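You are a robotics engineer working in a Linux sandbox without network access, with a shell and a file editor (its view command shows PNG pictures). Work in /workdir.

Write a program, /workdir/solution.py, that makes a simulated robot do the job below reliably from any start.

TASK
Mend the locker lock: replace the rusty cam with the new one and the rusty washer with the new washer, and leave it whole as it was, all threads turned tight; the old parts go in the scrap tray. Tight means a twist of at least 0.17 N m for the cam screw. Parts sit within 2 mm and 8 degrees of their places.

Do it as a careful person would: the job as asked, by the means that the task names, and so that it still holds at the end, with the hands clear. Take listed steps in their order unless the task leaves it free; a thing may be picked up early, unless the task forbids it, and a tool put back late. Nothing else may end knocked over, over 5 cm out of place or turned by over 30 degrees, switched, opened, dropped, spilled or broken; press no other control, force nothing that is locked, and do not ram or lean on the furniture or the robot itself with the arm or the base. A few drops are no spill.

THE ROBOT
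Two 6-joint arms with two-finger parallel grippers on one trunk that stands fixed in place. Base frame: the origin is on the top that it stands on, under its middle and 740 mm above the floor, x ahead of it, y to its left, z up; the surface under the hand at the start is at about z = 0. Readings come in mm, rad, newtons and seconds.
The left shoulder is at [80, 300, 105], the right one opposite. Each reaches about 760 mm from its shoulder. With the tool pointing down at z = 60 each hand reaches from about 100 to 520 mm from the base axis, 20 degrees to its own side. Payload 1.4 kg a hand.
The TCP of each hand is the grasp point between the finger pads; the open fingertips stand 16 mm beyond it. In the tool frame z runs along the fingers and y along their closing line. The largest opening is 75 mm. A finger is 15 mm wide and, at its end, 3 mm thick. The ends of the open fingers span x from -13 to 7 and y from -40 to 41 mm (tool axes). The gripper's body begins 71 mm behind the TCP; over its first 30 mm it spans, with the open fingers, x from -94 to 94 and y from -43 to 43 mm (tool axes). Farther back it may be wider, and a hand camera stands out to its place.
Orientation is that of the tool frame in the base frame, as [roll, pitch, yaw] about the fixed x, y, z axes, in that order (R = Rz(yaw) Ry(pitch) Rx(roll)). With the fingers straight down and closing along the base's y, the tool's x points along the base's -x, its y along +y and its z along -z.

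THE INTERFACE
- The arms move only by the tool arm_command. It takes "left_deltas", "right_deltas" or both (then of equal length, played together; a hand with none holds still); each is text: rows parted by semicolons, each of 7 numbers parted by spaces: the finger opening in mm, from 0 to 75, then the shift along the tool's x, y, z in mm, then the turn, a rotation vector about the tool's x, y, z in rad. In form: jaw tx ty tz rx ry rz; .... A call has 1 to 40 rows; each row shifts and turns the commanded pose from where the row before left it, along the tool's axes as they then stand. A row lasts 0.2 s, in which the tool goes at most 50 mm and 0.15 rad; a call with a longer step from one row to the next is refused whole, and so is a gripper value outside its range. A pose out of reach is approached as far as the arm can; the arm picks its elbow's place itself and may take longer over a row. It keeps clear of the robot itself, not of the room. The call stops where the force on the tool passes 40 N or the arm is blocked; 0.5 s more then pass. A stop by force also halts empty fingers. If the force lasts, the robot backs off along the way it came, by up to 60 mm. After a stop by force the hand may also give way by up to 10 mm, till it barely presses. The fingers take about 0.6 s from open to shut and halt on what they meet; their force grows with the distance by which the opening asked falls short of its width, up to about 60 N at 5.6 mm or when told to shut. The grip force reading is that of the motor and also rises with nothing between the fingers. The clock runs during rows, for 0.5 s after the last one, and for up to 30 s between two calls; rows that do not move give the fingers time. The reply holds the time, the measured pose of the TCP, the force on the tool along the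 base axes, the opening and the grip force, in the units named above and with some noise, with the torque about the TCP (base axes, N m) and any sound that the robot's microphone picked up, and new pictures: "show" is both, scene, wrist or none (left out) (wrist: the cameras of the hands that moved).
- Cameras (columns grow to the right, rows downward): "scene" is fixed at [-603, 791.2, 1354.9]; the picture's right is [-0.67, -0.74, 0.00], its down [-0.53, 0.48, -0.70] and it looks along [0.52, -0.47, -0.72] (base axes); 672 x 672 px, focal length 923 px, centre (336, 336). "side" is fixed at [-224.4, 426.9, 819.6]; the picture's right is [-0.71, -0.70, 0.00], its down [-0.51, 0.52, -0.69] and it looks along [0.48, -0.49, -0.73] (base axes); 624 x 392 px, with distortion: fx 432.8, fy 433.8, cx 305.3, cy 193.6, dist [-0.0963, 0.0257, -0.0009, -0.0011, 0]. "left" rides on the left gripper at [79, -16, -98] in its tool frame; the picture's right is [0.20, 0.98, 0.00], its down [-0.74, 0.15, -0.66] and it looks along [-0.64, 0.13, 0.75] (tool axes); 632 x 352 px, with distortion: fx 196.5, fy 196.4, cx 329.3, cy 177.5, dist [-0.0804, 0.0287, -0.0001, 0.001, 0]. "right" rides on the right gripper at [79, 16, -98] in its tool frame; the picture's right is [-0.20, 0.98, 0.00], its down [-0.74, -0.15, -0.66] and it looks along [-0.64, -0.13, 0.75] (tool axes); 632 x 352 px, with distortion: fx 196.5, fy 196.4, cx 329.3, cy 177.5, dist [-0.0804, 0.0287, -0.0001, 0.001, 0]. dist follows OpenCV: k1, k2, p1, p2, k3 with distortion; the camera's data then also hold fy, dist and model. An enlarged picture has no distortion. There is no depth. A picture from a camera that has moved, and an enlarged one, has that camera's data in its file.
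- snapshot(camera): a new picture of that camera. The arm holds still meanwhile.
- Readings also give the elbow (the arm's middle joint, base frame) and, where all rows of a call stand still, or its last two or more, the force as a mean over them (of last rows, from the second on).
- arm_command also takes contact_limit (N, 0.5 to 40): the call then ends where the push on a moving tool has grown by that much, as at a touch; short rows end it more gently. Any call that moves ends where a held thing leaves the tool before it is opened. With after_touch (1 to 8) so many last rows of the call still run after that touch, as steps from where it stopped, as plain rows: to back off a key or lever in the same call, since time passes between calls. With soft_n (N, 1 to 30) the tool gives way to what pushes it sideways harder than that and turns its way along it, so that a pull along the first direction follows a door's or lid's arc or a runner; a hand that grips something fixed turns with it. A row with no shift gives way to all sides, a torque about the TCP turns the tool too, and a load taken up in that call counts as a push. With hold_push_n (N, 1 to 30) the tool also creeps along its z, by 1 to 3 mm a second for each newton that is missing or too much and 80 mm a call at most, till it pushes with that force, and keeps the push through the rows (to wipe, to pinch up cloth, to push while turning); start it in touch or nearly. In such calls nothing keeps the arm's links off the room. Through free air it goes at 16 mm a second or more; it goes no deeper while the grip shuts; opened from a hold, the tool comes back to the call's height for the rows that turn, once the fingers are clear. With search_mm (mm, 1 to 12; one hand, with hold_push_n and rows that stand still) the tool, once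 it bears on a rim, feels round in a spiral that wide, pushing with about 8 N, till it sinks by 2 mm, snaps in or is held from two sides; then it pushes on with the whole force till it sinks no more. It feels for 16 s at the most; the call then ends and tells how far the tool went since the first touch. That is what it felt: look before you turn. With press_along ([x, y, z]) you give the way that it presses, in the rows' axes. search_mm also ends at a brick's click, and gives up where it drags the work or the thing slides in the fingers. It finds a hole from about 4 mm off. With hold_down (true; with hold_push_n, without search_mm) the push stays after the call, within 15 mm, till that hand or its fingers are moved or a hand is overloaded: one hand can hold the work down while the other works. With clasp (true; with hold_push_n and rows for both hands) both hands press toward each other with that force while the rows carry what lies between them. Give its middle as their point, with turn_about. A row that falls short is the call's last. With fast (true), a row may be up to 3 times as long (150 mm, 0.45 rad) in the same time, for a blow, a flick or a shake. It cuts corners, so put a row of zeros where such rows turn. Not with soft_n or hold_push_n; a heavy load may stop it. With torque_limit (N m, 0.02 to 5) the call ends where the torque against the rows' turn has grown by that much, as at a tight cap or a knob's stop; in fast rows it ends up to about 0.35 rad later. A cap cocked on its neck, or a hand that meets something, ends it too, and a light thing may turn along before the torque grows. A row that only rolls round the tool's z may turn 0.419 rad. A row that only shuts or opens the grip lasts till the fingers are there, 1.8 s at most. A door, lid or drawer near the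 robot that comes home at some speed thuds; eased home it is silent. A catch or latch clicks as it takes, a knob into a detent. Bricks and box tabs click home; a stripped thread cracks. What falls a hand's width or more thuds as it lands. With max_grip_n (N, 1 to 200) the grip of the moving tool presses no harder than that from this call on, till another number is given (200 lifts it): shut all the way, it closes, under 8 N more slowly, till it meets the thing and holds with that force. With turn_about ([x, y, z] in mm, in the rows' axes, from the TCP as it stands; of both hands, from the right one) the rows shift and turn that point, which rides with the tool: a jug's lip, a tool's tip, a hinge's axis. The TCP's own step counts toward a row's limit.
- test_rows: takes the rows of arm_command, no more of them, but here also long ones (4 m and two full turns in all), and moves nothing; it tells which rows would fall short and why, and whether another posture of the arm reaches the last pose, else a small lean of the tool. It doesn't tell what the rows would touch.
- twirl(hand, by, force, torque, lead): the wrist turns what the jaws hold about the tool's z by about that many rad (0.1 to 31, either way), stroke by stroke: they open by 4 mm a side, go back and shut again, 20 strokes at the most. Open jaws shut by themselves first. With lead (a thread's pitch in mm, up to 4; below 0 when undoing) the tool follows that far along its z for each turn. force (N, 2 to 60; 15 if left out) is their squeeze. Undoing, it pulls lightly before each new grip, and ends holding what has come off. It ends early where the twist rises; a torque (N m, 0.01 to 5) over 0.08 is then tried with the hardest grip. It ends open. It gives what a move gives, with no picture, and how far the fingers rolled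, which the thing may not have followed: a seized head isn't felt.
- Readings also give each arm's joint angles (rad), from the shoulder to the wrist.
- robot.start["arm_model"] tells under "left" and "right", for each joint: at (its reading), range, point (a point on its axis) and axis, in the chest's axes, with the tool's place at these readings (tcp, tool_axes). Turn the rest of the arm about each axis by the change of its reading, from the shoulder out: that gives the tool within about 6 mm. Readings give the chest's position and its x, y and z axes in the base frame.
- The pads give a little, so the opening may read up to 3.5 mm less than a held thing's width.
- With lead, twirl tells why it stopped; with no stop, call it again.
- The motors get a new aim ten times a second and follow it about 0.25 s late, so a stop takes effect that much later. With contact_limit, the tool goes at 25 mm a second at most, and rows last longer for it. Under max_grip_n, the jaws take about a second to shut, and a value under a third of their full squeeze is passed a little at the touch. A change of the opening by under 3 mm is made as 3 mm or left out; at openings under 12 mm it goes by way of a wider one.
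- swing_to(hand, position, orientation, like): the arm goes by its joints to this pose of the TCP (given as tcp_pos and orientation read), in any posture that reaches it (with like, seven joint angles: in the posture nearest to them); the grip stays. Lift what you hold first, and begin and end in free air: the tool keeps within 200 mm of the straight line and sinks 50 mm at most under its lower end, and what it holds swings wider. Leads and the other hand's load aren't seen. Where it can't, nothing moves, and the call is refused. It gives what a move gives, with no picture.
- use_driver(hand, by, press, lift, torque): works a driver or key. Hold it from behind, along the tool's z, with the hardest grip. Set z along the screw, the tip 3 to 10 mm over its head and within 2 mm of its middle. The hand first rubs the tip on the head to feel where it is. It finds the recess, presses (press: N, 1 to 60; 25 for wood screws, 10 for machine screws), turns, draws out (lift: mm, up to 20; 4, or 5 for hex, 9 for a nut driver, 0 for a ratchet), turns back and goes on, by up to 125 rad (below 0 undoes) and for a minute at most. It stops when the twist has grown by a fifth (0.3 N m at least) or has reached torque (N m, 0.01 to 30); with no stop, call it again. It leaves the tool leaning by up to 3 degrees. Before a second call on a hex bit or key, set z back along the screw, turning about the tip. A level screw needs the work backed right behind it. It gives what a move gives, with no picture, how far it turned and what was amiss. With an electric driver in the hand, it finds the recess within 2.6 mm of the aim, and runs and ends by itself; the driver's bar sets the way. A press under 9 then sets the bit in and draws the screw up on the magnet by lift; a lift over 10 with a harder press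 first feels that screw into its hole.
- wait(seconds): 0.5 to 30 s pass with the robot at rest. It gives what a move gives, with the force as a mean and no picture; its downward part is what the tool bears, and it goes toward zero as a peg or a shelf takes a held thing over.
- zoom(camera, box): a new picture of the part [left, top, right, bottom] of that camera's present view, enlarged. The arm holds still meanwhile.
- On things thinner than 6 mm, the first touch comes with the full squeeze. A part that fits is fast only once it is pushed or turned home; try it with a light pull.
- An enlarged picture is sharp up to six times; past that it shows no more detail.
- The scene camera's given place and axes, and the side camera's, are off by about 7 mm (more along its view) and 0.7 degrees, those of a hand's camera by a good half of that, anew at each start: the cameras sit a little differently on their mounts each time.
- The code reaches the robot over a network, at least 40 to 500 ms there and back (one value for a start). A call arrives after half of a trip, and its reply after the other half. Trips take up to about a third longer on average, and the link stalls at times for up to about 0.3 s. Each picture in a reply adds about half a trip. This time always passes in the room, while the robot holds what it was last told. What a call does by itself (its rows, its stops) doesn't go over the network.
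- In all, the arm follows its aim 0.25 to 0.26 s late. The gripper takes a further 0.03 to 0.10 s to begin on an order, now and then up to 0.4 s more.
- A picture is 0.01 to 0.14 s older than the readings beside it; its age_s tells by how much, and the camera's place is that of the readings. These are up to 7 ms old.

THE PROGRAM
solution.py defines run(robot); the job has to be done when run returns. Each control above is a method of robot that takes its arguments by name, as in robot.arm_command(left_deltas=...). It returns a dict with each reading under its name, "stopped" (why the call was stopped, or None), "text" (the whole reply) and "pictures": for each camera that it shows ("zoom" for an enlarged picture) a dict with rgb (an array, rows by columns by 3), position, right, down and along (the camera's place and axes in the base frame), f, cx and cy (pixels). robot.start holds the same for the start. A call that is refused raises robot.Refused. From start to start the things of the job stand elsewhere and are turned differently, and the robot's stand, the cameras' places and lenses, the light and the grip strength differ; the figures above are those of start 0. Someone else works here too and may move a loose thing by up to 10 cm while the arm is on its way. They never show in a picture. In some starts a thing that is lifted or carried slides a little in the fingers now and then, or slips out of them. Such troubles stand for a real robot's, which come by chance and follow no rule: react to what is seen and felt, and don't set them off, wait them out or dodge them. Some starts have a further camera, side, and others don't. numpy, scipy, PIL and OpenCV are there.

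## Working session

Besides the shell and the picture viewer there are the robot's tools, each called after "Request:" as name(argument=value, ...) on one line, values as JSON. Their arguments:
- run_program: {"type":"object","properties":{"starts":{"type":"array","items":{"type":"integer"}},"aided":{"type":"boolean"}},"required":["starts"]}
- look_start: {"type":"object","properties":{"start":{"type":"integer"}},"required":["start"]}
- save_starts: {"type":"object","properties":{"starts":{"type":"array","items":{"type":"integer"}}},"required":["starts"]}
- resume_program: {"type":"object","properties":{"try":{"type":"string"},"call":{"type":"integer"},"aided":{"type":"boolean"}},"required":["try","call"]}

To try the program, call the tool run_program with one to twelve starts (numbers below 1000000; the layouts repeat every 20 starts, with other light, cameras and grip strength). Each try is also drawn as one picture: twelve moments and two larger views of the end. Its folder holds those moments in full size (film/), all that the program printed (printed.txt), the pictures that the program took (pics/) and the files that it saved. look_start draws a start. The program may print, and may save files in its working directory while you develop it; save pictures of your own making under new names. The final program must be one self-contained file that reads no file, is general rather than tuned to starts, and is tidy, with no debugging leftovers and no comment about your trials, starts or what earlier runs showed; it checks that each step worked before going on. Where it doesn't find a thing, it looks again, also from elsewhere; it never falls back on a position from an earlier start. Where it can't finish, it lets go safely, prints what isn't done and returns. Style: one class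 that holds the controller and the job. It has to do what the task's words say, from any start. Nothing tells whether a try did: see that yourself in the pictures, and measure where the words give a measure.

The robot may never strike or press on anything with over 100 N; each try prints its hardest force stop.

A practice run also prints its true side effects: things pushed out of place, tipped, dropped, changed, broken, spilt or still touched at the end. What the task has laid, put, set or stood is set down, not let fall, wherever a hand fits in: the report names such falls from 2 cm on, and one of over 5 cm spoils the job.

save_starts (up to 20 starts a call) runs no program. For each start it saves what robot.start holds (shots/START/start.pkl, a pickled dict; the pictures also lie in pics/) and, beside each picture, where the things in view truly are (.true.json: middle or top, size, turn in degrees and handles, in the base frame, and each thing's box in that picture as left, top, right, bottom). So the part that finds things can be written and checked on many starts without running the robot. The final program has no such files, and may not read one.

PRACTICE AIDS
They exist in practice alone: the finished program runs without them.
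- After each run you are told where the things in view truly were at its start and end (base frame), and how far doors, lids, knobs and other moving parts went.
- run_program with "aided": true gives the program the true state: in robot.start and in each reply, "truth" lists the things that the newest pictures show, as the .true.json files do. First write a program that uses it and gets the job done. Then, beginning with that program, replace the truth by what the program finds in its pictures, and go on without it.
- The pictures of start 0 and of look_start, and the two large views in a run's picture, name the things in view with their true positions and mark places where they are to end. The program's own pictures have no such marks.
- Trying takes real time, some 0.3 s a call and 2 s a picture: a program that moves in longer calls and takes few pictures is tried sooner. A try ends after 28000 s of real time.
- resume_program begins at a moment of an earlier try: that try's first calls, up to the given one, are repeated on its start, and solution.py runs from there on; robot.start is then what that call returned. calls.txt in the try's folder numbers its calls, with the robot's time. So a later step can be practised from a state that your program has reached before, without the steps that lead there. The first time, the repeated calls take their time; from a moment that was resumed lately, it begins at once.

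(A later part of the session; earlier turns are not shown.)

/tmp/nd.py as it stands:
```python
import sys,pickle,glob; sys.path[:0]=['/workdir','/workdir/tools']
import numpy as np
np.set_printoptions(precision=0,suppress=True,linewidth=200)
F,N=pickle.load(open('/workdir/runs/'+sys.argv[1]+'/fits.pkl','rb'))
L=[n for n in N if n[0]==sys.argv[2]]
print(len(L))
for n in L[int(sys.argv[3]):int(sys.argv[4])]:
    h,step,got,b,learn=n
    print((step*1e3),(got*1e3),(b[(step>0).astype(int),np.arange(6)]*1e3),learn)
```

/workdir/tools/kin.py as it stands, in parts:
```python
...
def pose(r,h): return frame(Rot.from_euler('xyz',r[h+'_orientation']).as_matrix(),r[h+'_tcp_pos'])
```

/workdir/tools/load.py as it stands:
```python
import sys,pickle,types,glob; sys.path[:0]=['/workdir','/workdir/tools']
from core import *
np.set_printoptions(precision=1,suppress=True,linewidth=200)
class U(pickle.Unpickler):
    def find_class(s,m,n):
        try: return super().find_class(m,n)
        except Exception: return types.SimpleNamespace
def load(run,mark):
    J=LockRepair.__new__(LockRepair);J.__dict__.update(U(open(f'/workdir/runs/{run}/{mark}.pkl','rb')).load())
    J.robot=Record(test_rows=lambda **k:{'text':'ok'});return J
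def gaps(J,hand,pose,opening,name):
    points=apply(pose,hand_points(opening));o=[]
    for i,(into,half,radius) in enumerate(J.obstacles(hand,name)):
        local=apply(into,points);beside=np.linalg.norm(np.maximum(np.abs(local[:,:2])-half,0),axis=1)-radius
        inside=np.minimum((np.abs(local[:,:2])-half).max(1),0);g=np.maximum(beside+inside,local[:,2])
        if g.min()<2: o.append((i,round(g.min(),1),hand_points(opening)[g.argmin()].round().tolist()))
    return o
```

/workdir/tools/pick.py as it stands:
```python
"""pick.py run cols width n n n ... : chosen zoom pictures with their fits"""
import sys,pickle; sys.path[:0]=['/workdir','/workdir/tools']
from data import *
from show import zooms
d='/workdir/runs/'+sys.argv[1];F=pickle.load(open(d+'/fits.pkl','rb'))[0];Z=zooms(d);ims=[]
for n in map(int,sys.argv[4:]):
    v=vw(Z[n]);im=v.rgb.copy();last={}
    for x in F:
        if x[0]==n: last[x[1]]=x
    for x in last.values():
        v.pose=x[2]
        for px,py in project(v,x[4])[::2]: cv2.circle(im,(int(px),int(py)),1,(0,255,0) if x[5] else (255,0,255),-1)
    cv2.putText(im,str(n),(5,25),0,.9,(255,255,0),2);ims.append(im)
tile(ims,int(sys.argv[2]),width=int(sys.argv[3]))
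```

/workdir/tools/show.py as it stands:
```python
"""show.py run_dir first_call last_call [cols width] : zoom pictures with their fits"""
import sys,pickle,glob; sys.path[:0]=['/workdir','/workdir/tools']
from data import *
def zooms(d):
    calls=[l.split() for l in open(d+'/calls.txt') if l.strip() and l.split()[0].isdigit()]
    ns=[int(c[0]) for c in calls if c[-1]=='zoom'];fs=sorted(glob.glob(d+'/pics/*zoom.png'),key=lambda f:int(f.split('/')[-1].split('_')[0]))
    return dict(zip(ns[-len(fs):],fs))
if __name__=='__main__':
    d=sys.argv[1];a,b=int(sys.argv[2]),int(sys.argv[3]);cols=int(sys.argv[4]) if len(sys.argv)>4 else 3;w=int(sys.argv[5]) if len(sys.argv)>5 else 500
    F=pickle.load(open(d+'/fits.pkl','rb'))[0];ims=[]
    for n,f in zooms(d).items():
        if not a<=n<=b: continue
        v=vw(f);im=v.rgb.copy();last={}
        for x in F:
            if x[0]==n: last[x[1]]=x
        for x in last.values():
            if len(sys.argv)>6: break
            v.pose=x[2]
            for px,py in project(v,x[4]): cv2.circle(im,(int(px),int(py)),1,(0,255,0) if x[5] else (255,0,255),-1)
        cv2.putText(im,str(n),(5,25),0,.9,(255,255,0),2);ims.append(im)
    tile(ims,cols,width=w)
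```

View /workdir/pics/a.png

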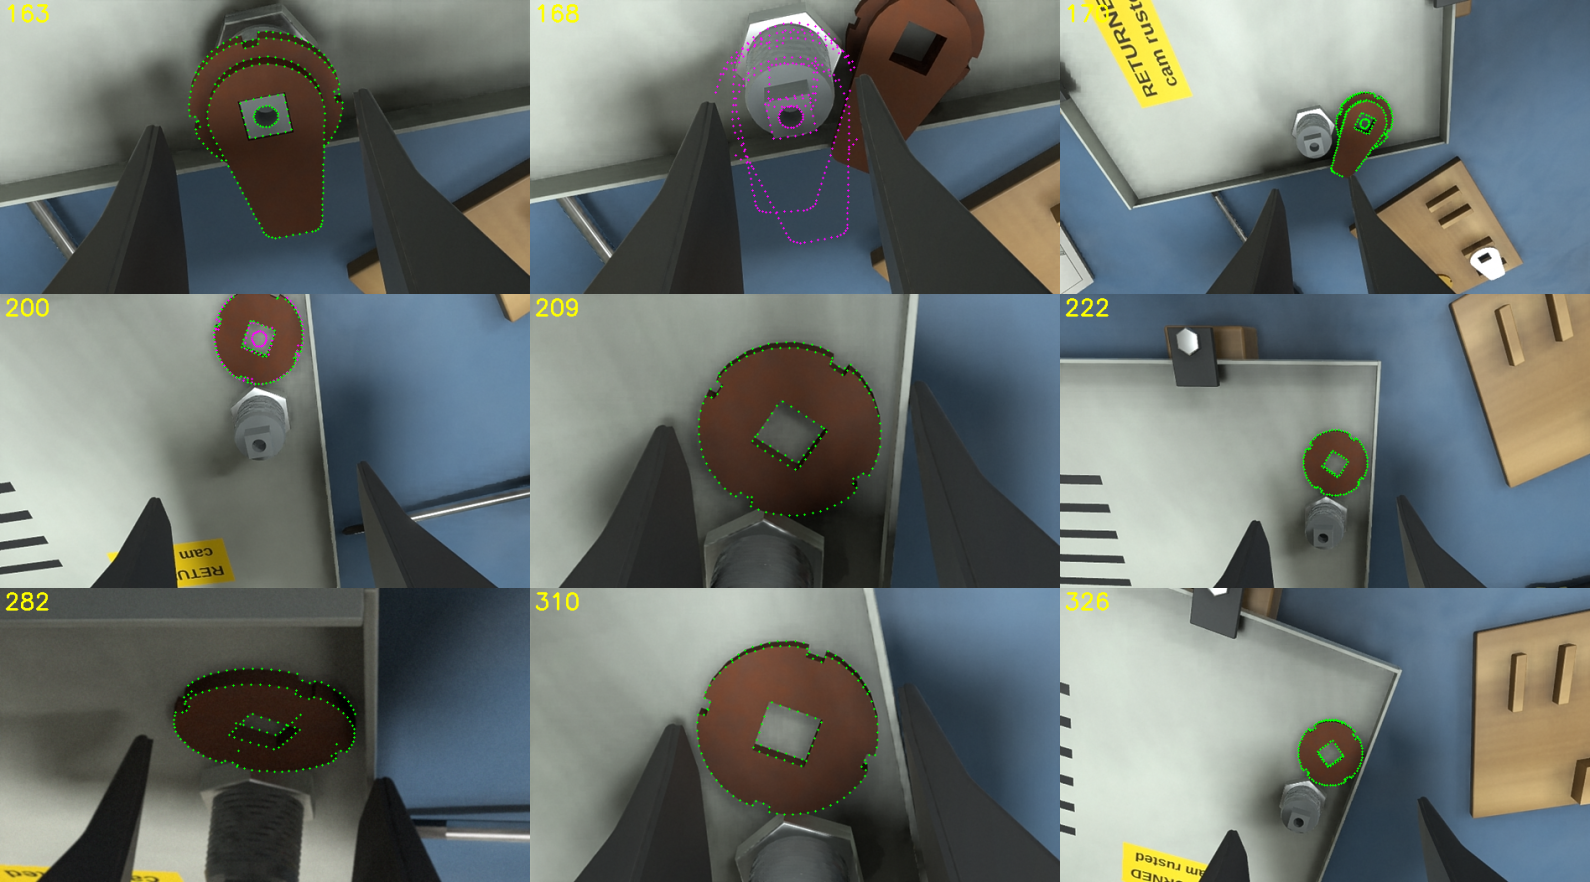

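```bash
cd /workdir && python3 /tmp/nd.py 063_start121 left 20 100; python3 tools/pick.py 063_start121 3 530 317 323 343 349 381 387
```

```text
130
[ 2. -3.  0.  0. -3.  1.] [ 2. -1.  1. -2. -2. -0.] [10. 31. 12. 23. 21. 14.] False
[ 0. -3.  0.  1. -4.  0.] [-3.  2. -5.  6. -3.  0.] [10. 31. 12. 14. 21. 14.] False
[ 2.  0. -4.  2. -2.  0.] [ 1. -1. -4.  0. -5.  1.] [10. 31. 12. 13. 21. 14.] False
[ 2.  0.  2.  0.  4. -2.] [ 1. -1.  2. -2.  2. -1.] [10. 31. 14. 23. 21. 14.] False
[2. 0. 2. 0. 4. 0.] [-0. -1.  2. -1. -0. -0.] [10. 31. 14. 23. 21. 14.] False
[2. 0. 2. 0. 4. 0.] [ 1.  1.  5.  0. -1. -0.] [10. 31. 14. 23. 21. 14.] False
[  3.  20.   3. -14.   0.  -1.] [  2.  19.   5. -19.  -2.  -2.] [10. 22. 13. 23. 21. 14.] True
[ 2. -2.  4.  0.  0.  3.] [ 1. -1.  0.  0.  0.  1.] [10. 31. 13. 22. 21. 14.] True
[  0.  13.   8. -13.   4.   0.] [  0.  16.   5. -12.  -0.  -0.] [10. 22. 14. 22. 21. 13.] False
[ 0.  0.  3. -4.  4.  0.] [-0.  0.  3. -6.  2.  0.] [10. 32. 14. 22. 21. 13.] False
[ 0.  9.  0. -6.  0.  7.] [-1.  4. -0. -6. -2.  6.] [10. 22. 12. 22. 21. 15.] True
[ 0.  4.  3. -2. -1. -2.] [-1. -1.  6. -1. -1. -1.] [10. 22. 14. 22. 21. 13.] True
[ 0.  3.  0. -3. -2.  0.] [-1.  2. -0. -0. -1. -0.] [10. 24. 12. 22. 21. 14.] True
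[ 0.  1.  0. -3. -2. -1.] [  0.   0.  -0. -10.  -1.  -1.] [10. 24. 12. 24. 21. 14.] True
[ 0.  0.  3.  5.  0. -1.] [-0. -0.  4.  0.  1. -3.] [10. 32. 13. 13. 22. 14.] True
[ 0. -2.  2.  2. -1.  2.] [-0.  1.  6.  1. -2. -0.] [10. 32. 12. 15. 22. 15.] True
[ 0.  1.  0. -2.  0.  4.] [ 2. -1.  3. -4.  0.  3.] [10. 25. 12. 20. 21. 16.] False
[0. 2. 0. 0. 5. 5.] [ 2. -1.  2. -2.  6.  9.] [10. 25. 12. 20. 21. 16.] False
[ 0.  2.  0.  0.  2. -1.] [ 0.  0.  0. -0.  1.  1.] [10. 25. 12. 20. 21. 12.] False
[ 0. -1.  0.  0.  4.  3.] [-0.  0. -1.  1.  5.  7.] [10. 33. 12. 20. 21. 15.] False
[0. 2. 0. 0. 0. 1.] [-0.  2. -3.  3. -1.  4.] [10. 25. 12. 20. 21. 15.] False
[ -2.  30.   3. -16.  -2.  -7.] [ -1.  38.   3. -16.  -1.  -4.] [10. 25. 11. 20. 21. 12.] True
[ 0.  5.  5. -8.  0. -1.] [ 2. 12.  2. -8.  1.  0.] [10. 22. 11. 20. 22. 14.] True
[  0.  19.  10. -20.  -4.  -7.] [ -3.  25.   7. -15.  -6. -10.] [10. 19. 13. 20. 22. 15.] False
[ 0. -7.  4. -1. -3.  4.] [ -2. -18.  -1.   1.  -7.   0.] [10. 33. 13. 20. 22. 15.] False
[ 0.  6.  8. -4.  2.  1.] [ 2. 14.  0.  0.  1. -0.] [10. 17. 13. 20. 21. 15.] False
[ 0. -4.  4. -2.  4.  4.] [ -0. -16.   3.  -1.   0.  -0.] [10. 29. 13. 20. 21. 15.] False
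[ 0.  5.  7. -6.  3.  3.] [ 0.  8.  1. -3.  1.  0.] [10. 15. 13. 20. 21. 15.] False
[ 0. -2.  5. -3.  2.  3.] [ 0. -3.  2. -2. -1.  1.] [10. 25. 13. 20. 21. 15.] False
[ 0.  0.  4. -2.  3.  3.] [ 0.  1. -1.  1.  1.  1.] [10. 25. 13. 20. 21. 15.] False
[ 0.  0.  4. -3.  3.  2.] [ 0.  1. -0.  0.  1. -0.] [10. 25. 13. 20. 21. 15.] False
[-3.  5.  5. -9.  3. -2.] [-5.  3. -0. -6.  1. -3.] [10. 14. 13. 20. 21. 15.] False
[1. 0. 6. 0. 0. 4.] [ 2.  0. -1.  2. -1.  4.] [10. 25. 13. 20. 21. 15.] False
[0. 2. 5. 0. 2. 0.] [-0.  1.  1. -1.  2.  1.] [10. 14. 13. 20. 21. 15.] False
[ 0.  0.  4.  0.  0. -1.] [-2.  1. -1.  1. -0. -4.] [10. 25. 13. 20. 21. 15.] False
[1. 0. 5. 0. 0. 1.] [ 0. -0.  0.  0. -0. -2.] [10. 25. 13. 20. 21. 15.] False
[ 0.  0.  5.  0. -1.  1.] [-1.  0.  0. -1. -4.  1.] [10. 25. 13. 20. 21. 15.] False
[0. 0. 4. 0. 2. 2.] [ 1. -1.  1. -0.  0.  0.] [10. 25. 13. 20. 21. 15.] False
[  2.  30.   4. -15.  -2.   1.] [  1.  30.   4. -11.  -3.   1.] [10. 14. 13. 20. 21. 15.] True
[  4.  12.   3. -13.   0.   2.] [ 6.  9.  3. -8.  1.  3.] [11. 14. 13. 20. 21. 15.] True
[-2.  0.  3. -8.  0. -2.] [-3.  0. -0. -5.  1. -5.] [10. 25. 13. 20. 21. 15.] True
[  2.  22.  10. -19.  -2.   3.] [ -1.  32.   8. -17.  -2.   1.] [ 9. 14. 15. 21. 21. 14.] False
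[ 2. -7.  2. -2. -2.  1.] [  3. -14.   2.  -3.   2.   3.] [ 9. 25. 15. 21. 21. 14.] False
[ 0.  0.  5. -3. -2. -1.] [-3. -0.  2. -2. -0. -2.] [10. 23. 15. 21. 21. 13.] False
[ 3.  0.  4. -2. -2.  0.] [ 1. -1.  1. -1. -2. -0.] [ 9. 23. 15. 21. 21. 13.] False
[ 2.  0.  3. -2.  0.  1.] [-1.  1.  2. -3. -0. -1.] [ 9. 23. 15. 21. 21. 14.] False
[ 4. -2.  2.  0.  0.  2.] [ 2. -3. -2.  1.  2.  3.] [ 9. 23. 15. 21. 21. 14.] False
[ 2.  0.  5. -1. -2.  0.] [ 1. -1.  1. -1. -2. -0.] [ 9. 23. 15. 21. 21. 13.] False
[ 0.  0.  5. -2. -1. -1.] [-0.  1.  1. -2. -0. -2.] [10. 23. 15. 21. 21. 13.] False
[-1.  4.  4. -4.  0.  0.] [ 0.  1.  4. -5.  0.  0.] [10. 11. 15. 21. 21. 13.] False
[ 0.  0.  4.  0. -1.  2.] [-0. -2.  3. -1. -1.  2.] [10. 23. 15. 21. 21. 14.] False
[ 0.  0.  3. -1.  0. -1.] [ 1.  1. -1.  0.  2.  0.] [10. 23. 15. 21. 21. 13.] False
[ 0.  0.  2.  0. -1. -1.] [-2.  0.  2.  1. -2. -1.] [10. 23. 15. 21. 21. 13.] False
[  0.  10.   0. -11.   6.   5.] [-1.  1. -1. -7.  3.  5.] [10. 11. 12. 21. 21. 14.] True
[ 0.  8.  2. -6.  2. -1.] [ 0.  2.  0. -3.  1.  0.] [10. 11. 15. 21. 23. 13.] True
[ 0.  6.  2. -4.  1. -2.] [ 1. -0.  0. -1. -0. -2.] [10. 11. 16. 23. 24. 14.] True
[ 0.  6.  3. -3.  2.  0.] [-1.  2. -3.  1.  3. -0.] [10. 13. 17. 24. 24. 14.] True
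[ 0.  5.  3. -3. -1.  0.] [ 1. -2. 12. -8.  1.  2.] [10. 15. 19. 26. 21. 14.] True
[ 0.  2.  0. -3.  1. -2.] [ 1. -0.  0. -5.  3. -2.] [10. 17. 12. 24. 24. 14.] True
[ 0.  6.  4. -2.  1.  3.] [-1. -0.  1. -2.  3.  0.] [10. 18. 14. 23. 23. 14.] False
[ 2.  8.  3.  0. -6.  0.] [ 1.  8. -5.  4. -3.  1.] [ 9. 18. 14. 23. 22. 14.] False
[ 0.  6.  0.  0.  0. -3.] [ 1. -2.  3. -3.  1. -2.] [10. 18. 12. 23. 22. 14.] False
[ 0.  5.  0.  0. -1. -4.] [-2.  1. -2.  1. -2. -4.] [10. 18. 12. 23. 22. 14.] False
[ 0.  5.  0.  0.  0. -1.] [ 1.  0. -0.  0.  0.  1.] [10. 18. 12. 23. 22. 14.] False
[ 0.  5.  0.  0. -1. -3.] [ 0.  1. -1.  0. -1. -1.] [10. 18. 12. 23. 22. 14.] False
[ 0.  5.  0.  0.  0. -3.] [ 2. -2.  3. -2.  0. -4.] [10. 18. 12. 23. 22. 14.] False
[ 0.  5.  0.  0. -1. -4.] [-0.  1. -1.  1. -2. -5.] [10. 18. 12. 23. 22. 14.] False
[0. 5. 0. 0. 0. 0.] [-1.  2. -4.  3.  1.  1.] [10. 18. 12. 23. 22. 14.] False
[ 0.  5.  0.  0.  0. -1.] [-1. -1.  2. -1. -0. -1.] [10. 18. 12. 23. 22. 14.] False
[ 0.  5.  0.  0.  0. -3.] [ 0.  0. -1. -0. -1. -4.] [10. 18. 12. 23. 22. 14.] False
[ 0.  5.  0.  0.  0. -2.] [ 0. -0.  0. -1. -0. -2.] [10. 18. 12. 23. 22. 14.] False
[ 0.  5.  0.  0.  0. -2.] [-0. -0.  1. -0. -0. -0.] [10. 18. 12. 23. 22. 14.] False
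[ 0.  5.  0.  0.  0. -3.] [-1.  0. -0. -0. -0. -1.] [10. 18. 12. 23. 22. 14.] False
[ 0.  5.  0.  0.  0. -3.] [-0.  0. -0.  0. -0. -0.] [10. 18. 12. 23. 22. 14.] False
[ 0. 14.  3. -9. -1.  4.] [ 0. 10. -4. -3.  0.  4.] [10. 18. 14. 23. 22. 14.] True
[ 0.  6.  4. -3.  0. -1.] [ 0.  6.  2. -1.  0. -5.] [10. 18. 16. 23. 23. 14.] True
[ 0.  6.  3. -3.  0.  5.] [ 0.  0. -0.  0.  0.  2.] [10. 19. 17. 24. 23. 14.] False
[ 0. 10.  2.  0. -2.  4.] [-1.  4. -1.  0. -3.  5.] [10. 19. 17. 24. 23. 14.] False
[ 0. 10.  0.  0.  1. -2.] [ 1. -1.  3. -2.  2.  1.] [10. 19. 12. 24. 23. 12.] False
[ 0.  9.  0.  0.  1. -3.] [-1.  1. -2.  1. -0. -0.] [10. 19. 12. 24. 23. 12.] False
```

View /workdir/pics/a.png

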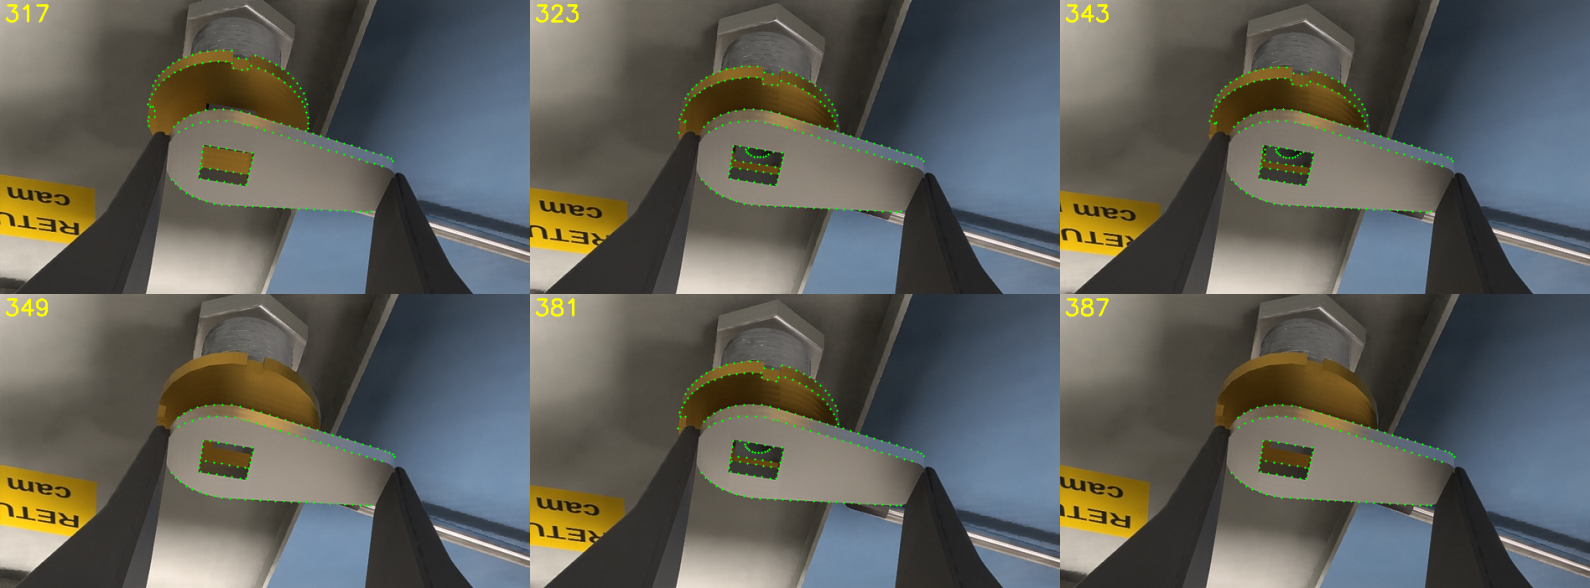

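```bash
cd /workdir && cat > /tmp/fr.py <<'EOF'
import sys,pickle,glob; sys.path[:0]=['/workdir','/workdir/tools']
from core import *
from load import load as loadJ
np.set_printoptions(precision=0,suppress=True,linewidth=200)
R=[]
for d in sorted(glob.glob('/workdir/runs/06[023]_start*')):
    run=d.split('/')[-1]
    for mark in ('unscrew','park_screw','fit_new_new_washer','fit_new_new_cam','take_screw','start_thread'):
        try: J=loadJ(run,mark)
        except Exception: continue
        h=J.left if mark.startswith('fit') and J.left.pose[1,3]<200 else J.right
        R.append((h.name=='left',mark=='unscrew',np.linalg.norm(h.pose[:2,3]-h.points[0,:2]),*(h.breakaway.ravel()*1e3)))
R=np.array(R,float)
for name,m in (('right unscrew',R[:,1]==1),('right other',(R[:,0]==0)&(R[:,1]==0)),('left',R[:,0]==1)):
    print(name)
    for lo,hi in ((150,260),(260,320),(320,380),(380,440),(440,490),(490,600)):
        k=m&(R[:,2]>=lo)&(R[:,2]<hi)
        if k.sum(): print('  ',k.sum(),R[k,2].mean().round(),np.median(R[k,3:9],0),np.median(R[k,9:],0),'sd',R[k,3:].std(0))
EOF
python3 /tmp/fr.py
```

```text
right unscrew
   4 256.0 [ 9. 21. 18. 18. 18. 14.] [11. 14. 12. 16. 19.  8.] sd [1. 1. 1. 2. 2. 1. 1. 2. 3. 2. 2. 4.]
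   15 282.0 [10. 25. 21. 22. 18. 13.] [10. 15. 15. 19. 20.  9.] sd [2. 3. 1. 3. 2. 2. 2. 2. 2. 3. 3. 4.]
   11 333.0 [ 9. 29. 22. 20. 19. 12.] [11. 20. 13. 19. 20. 10.] sd [1. 4. 2. 3. 2. 2. 1. 3. 2. 2. 2. 4.]
right other
   10 220.0 [11. 22. 20. 19. 17. 14.] [10. 15. 14. 17. 20. 12.] sd [2. 3. 2. 4. 3. 2. 3. 2. 6. 3. 3. 3.]
   53 280.0 [10. 25. 21. 18. 19. 14.] [11. 17. 14. 19. 20. 13.] sd [2. 5. 2. 3. 3. 2. 2. 3. 3. 4. 3. 3.]
   17 343.0 [10. 28. 21. 21. 20. 13.] [10. 20. 13. 21. 20. 12.] sd [2. 5. 2. 3. 2. 3. 1. 3. 2. 3. 2. 4.]
   8 422.0 [ 9. 29. 17. 19. 18. 13.] [10. 25. 13. 19. 18. 11.] sd [1. 5. 4. 3. 1. 2. 1. 3. 3. 1. 1. 4.]
left
   6 419.0 [10. 28. 18. 20. 22. 15.] [10. 24. 10. 19. 20. 14.] sd [1. 3. 2. 2. 1. 1. 1. 3. 1. 1. 2. 1.]
   11 462.0 [10. 24. 18. 17. 18. 13.] [10. 25. 10. 18. 18. 15.] sd [2. 4. 3. 4. 1. 2. 1. 2. 2. 2. 2. 1.]
```

```bash
cd /workdir && grep -ah "pick .*True" runs/06[23]_start*/log.txt | awk '{n=$4" "$5; print n, $9, $10}' | awk '{a=$3;b=$4; w=(a>20&&a<47&&a!=int(a+.5)+100)?a:b; print $1,$2,a,b}' | sort | awk '{k=$1$2; s[k]=s[k]" "$3"/"$4} END{for(k in s) print k, s[k]}'; cat tools/ed.py; cat build.sh; ls src
```

```text
'rustywasher']  30.7/45.8 30.7/9.0 30.8/8.8 30.8/9.0 30.8/9.0 30.8/9.0 30.8/9.0 30.8/9.2 30.8/9.5 31.0/9.0 31.0/9.0 31.0/9.0 38.9/32.5 38.9/32.8 46.1/32.8 59.9/30.8 59.9/30.8 60.0/30.8 60.0/30.8 60.0/30.8 60.1/30.8
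'newcam']  22.7/8.8 22.8/9.0 22.8/9.0 22.8/9.0 39.2/22.7 41.8/22.6 41.8/22.7 41.8/22.7 41.8/22.9 43.8/8.8 59.7/22.8 59.8/22.9 59.9/22.7 59.9/22.7 60.0/22.6 60.0/22.8 60.1/22.8
'rustycam']  22.6/9.0 22.6/9.2 22.7/8.8 22.7/9.1 22.7/9.2 22.7/9.5 22.8/9.0 22.8/9.0 22.9/9.0 22.9/9.0 43.9/9.0 59.9/22.7 59.9/22.7 60.0/22.8 60.0/22.8 60.0/22.8 60.0/43.8 60.1/22.8
'newwasher']  30.8/60.2 30.8/60.2 30.8/8.8 30.8/8.8 30.8/9.0 30.8/9.0 30.8/9.0 30.8/9.0 31.0/9.0 39.2/30.8 41.8/30.7 41.8/30.8 41.8/31.0 59.7/30.8 59.9/30.8 59.9/30.8 60.0/30.8 60.0/31.0 60.1/30.7
def edit(p,*pairs):
    p='/workdir/'+p;s=open(p).read()
    for a,b in pairs:
        if isinstance(a,tuple):
            i=s.index(a[0]);j=s.index(a[1],i) if a[1] else len(s);s=s[:i]+b+s[j:]
        else:
            assert a in s,(p,a);s=s.replace(a,b)
    open(p,'w').write(s)
#!/bin/sh
cd /workdir && cat src/*.py > core.py && python3 -c "import core"
10_geometry.py
20_shapes.py
30_vision.py
50_controller.py
60_sight.py
70_screw.py
75_parts.py
78_seat.py
90_job.py
```

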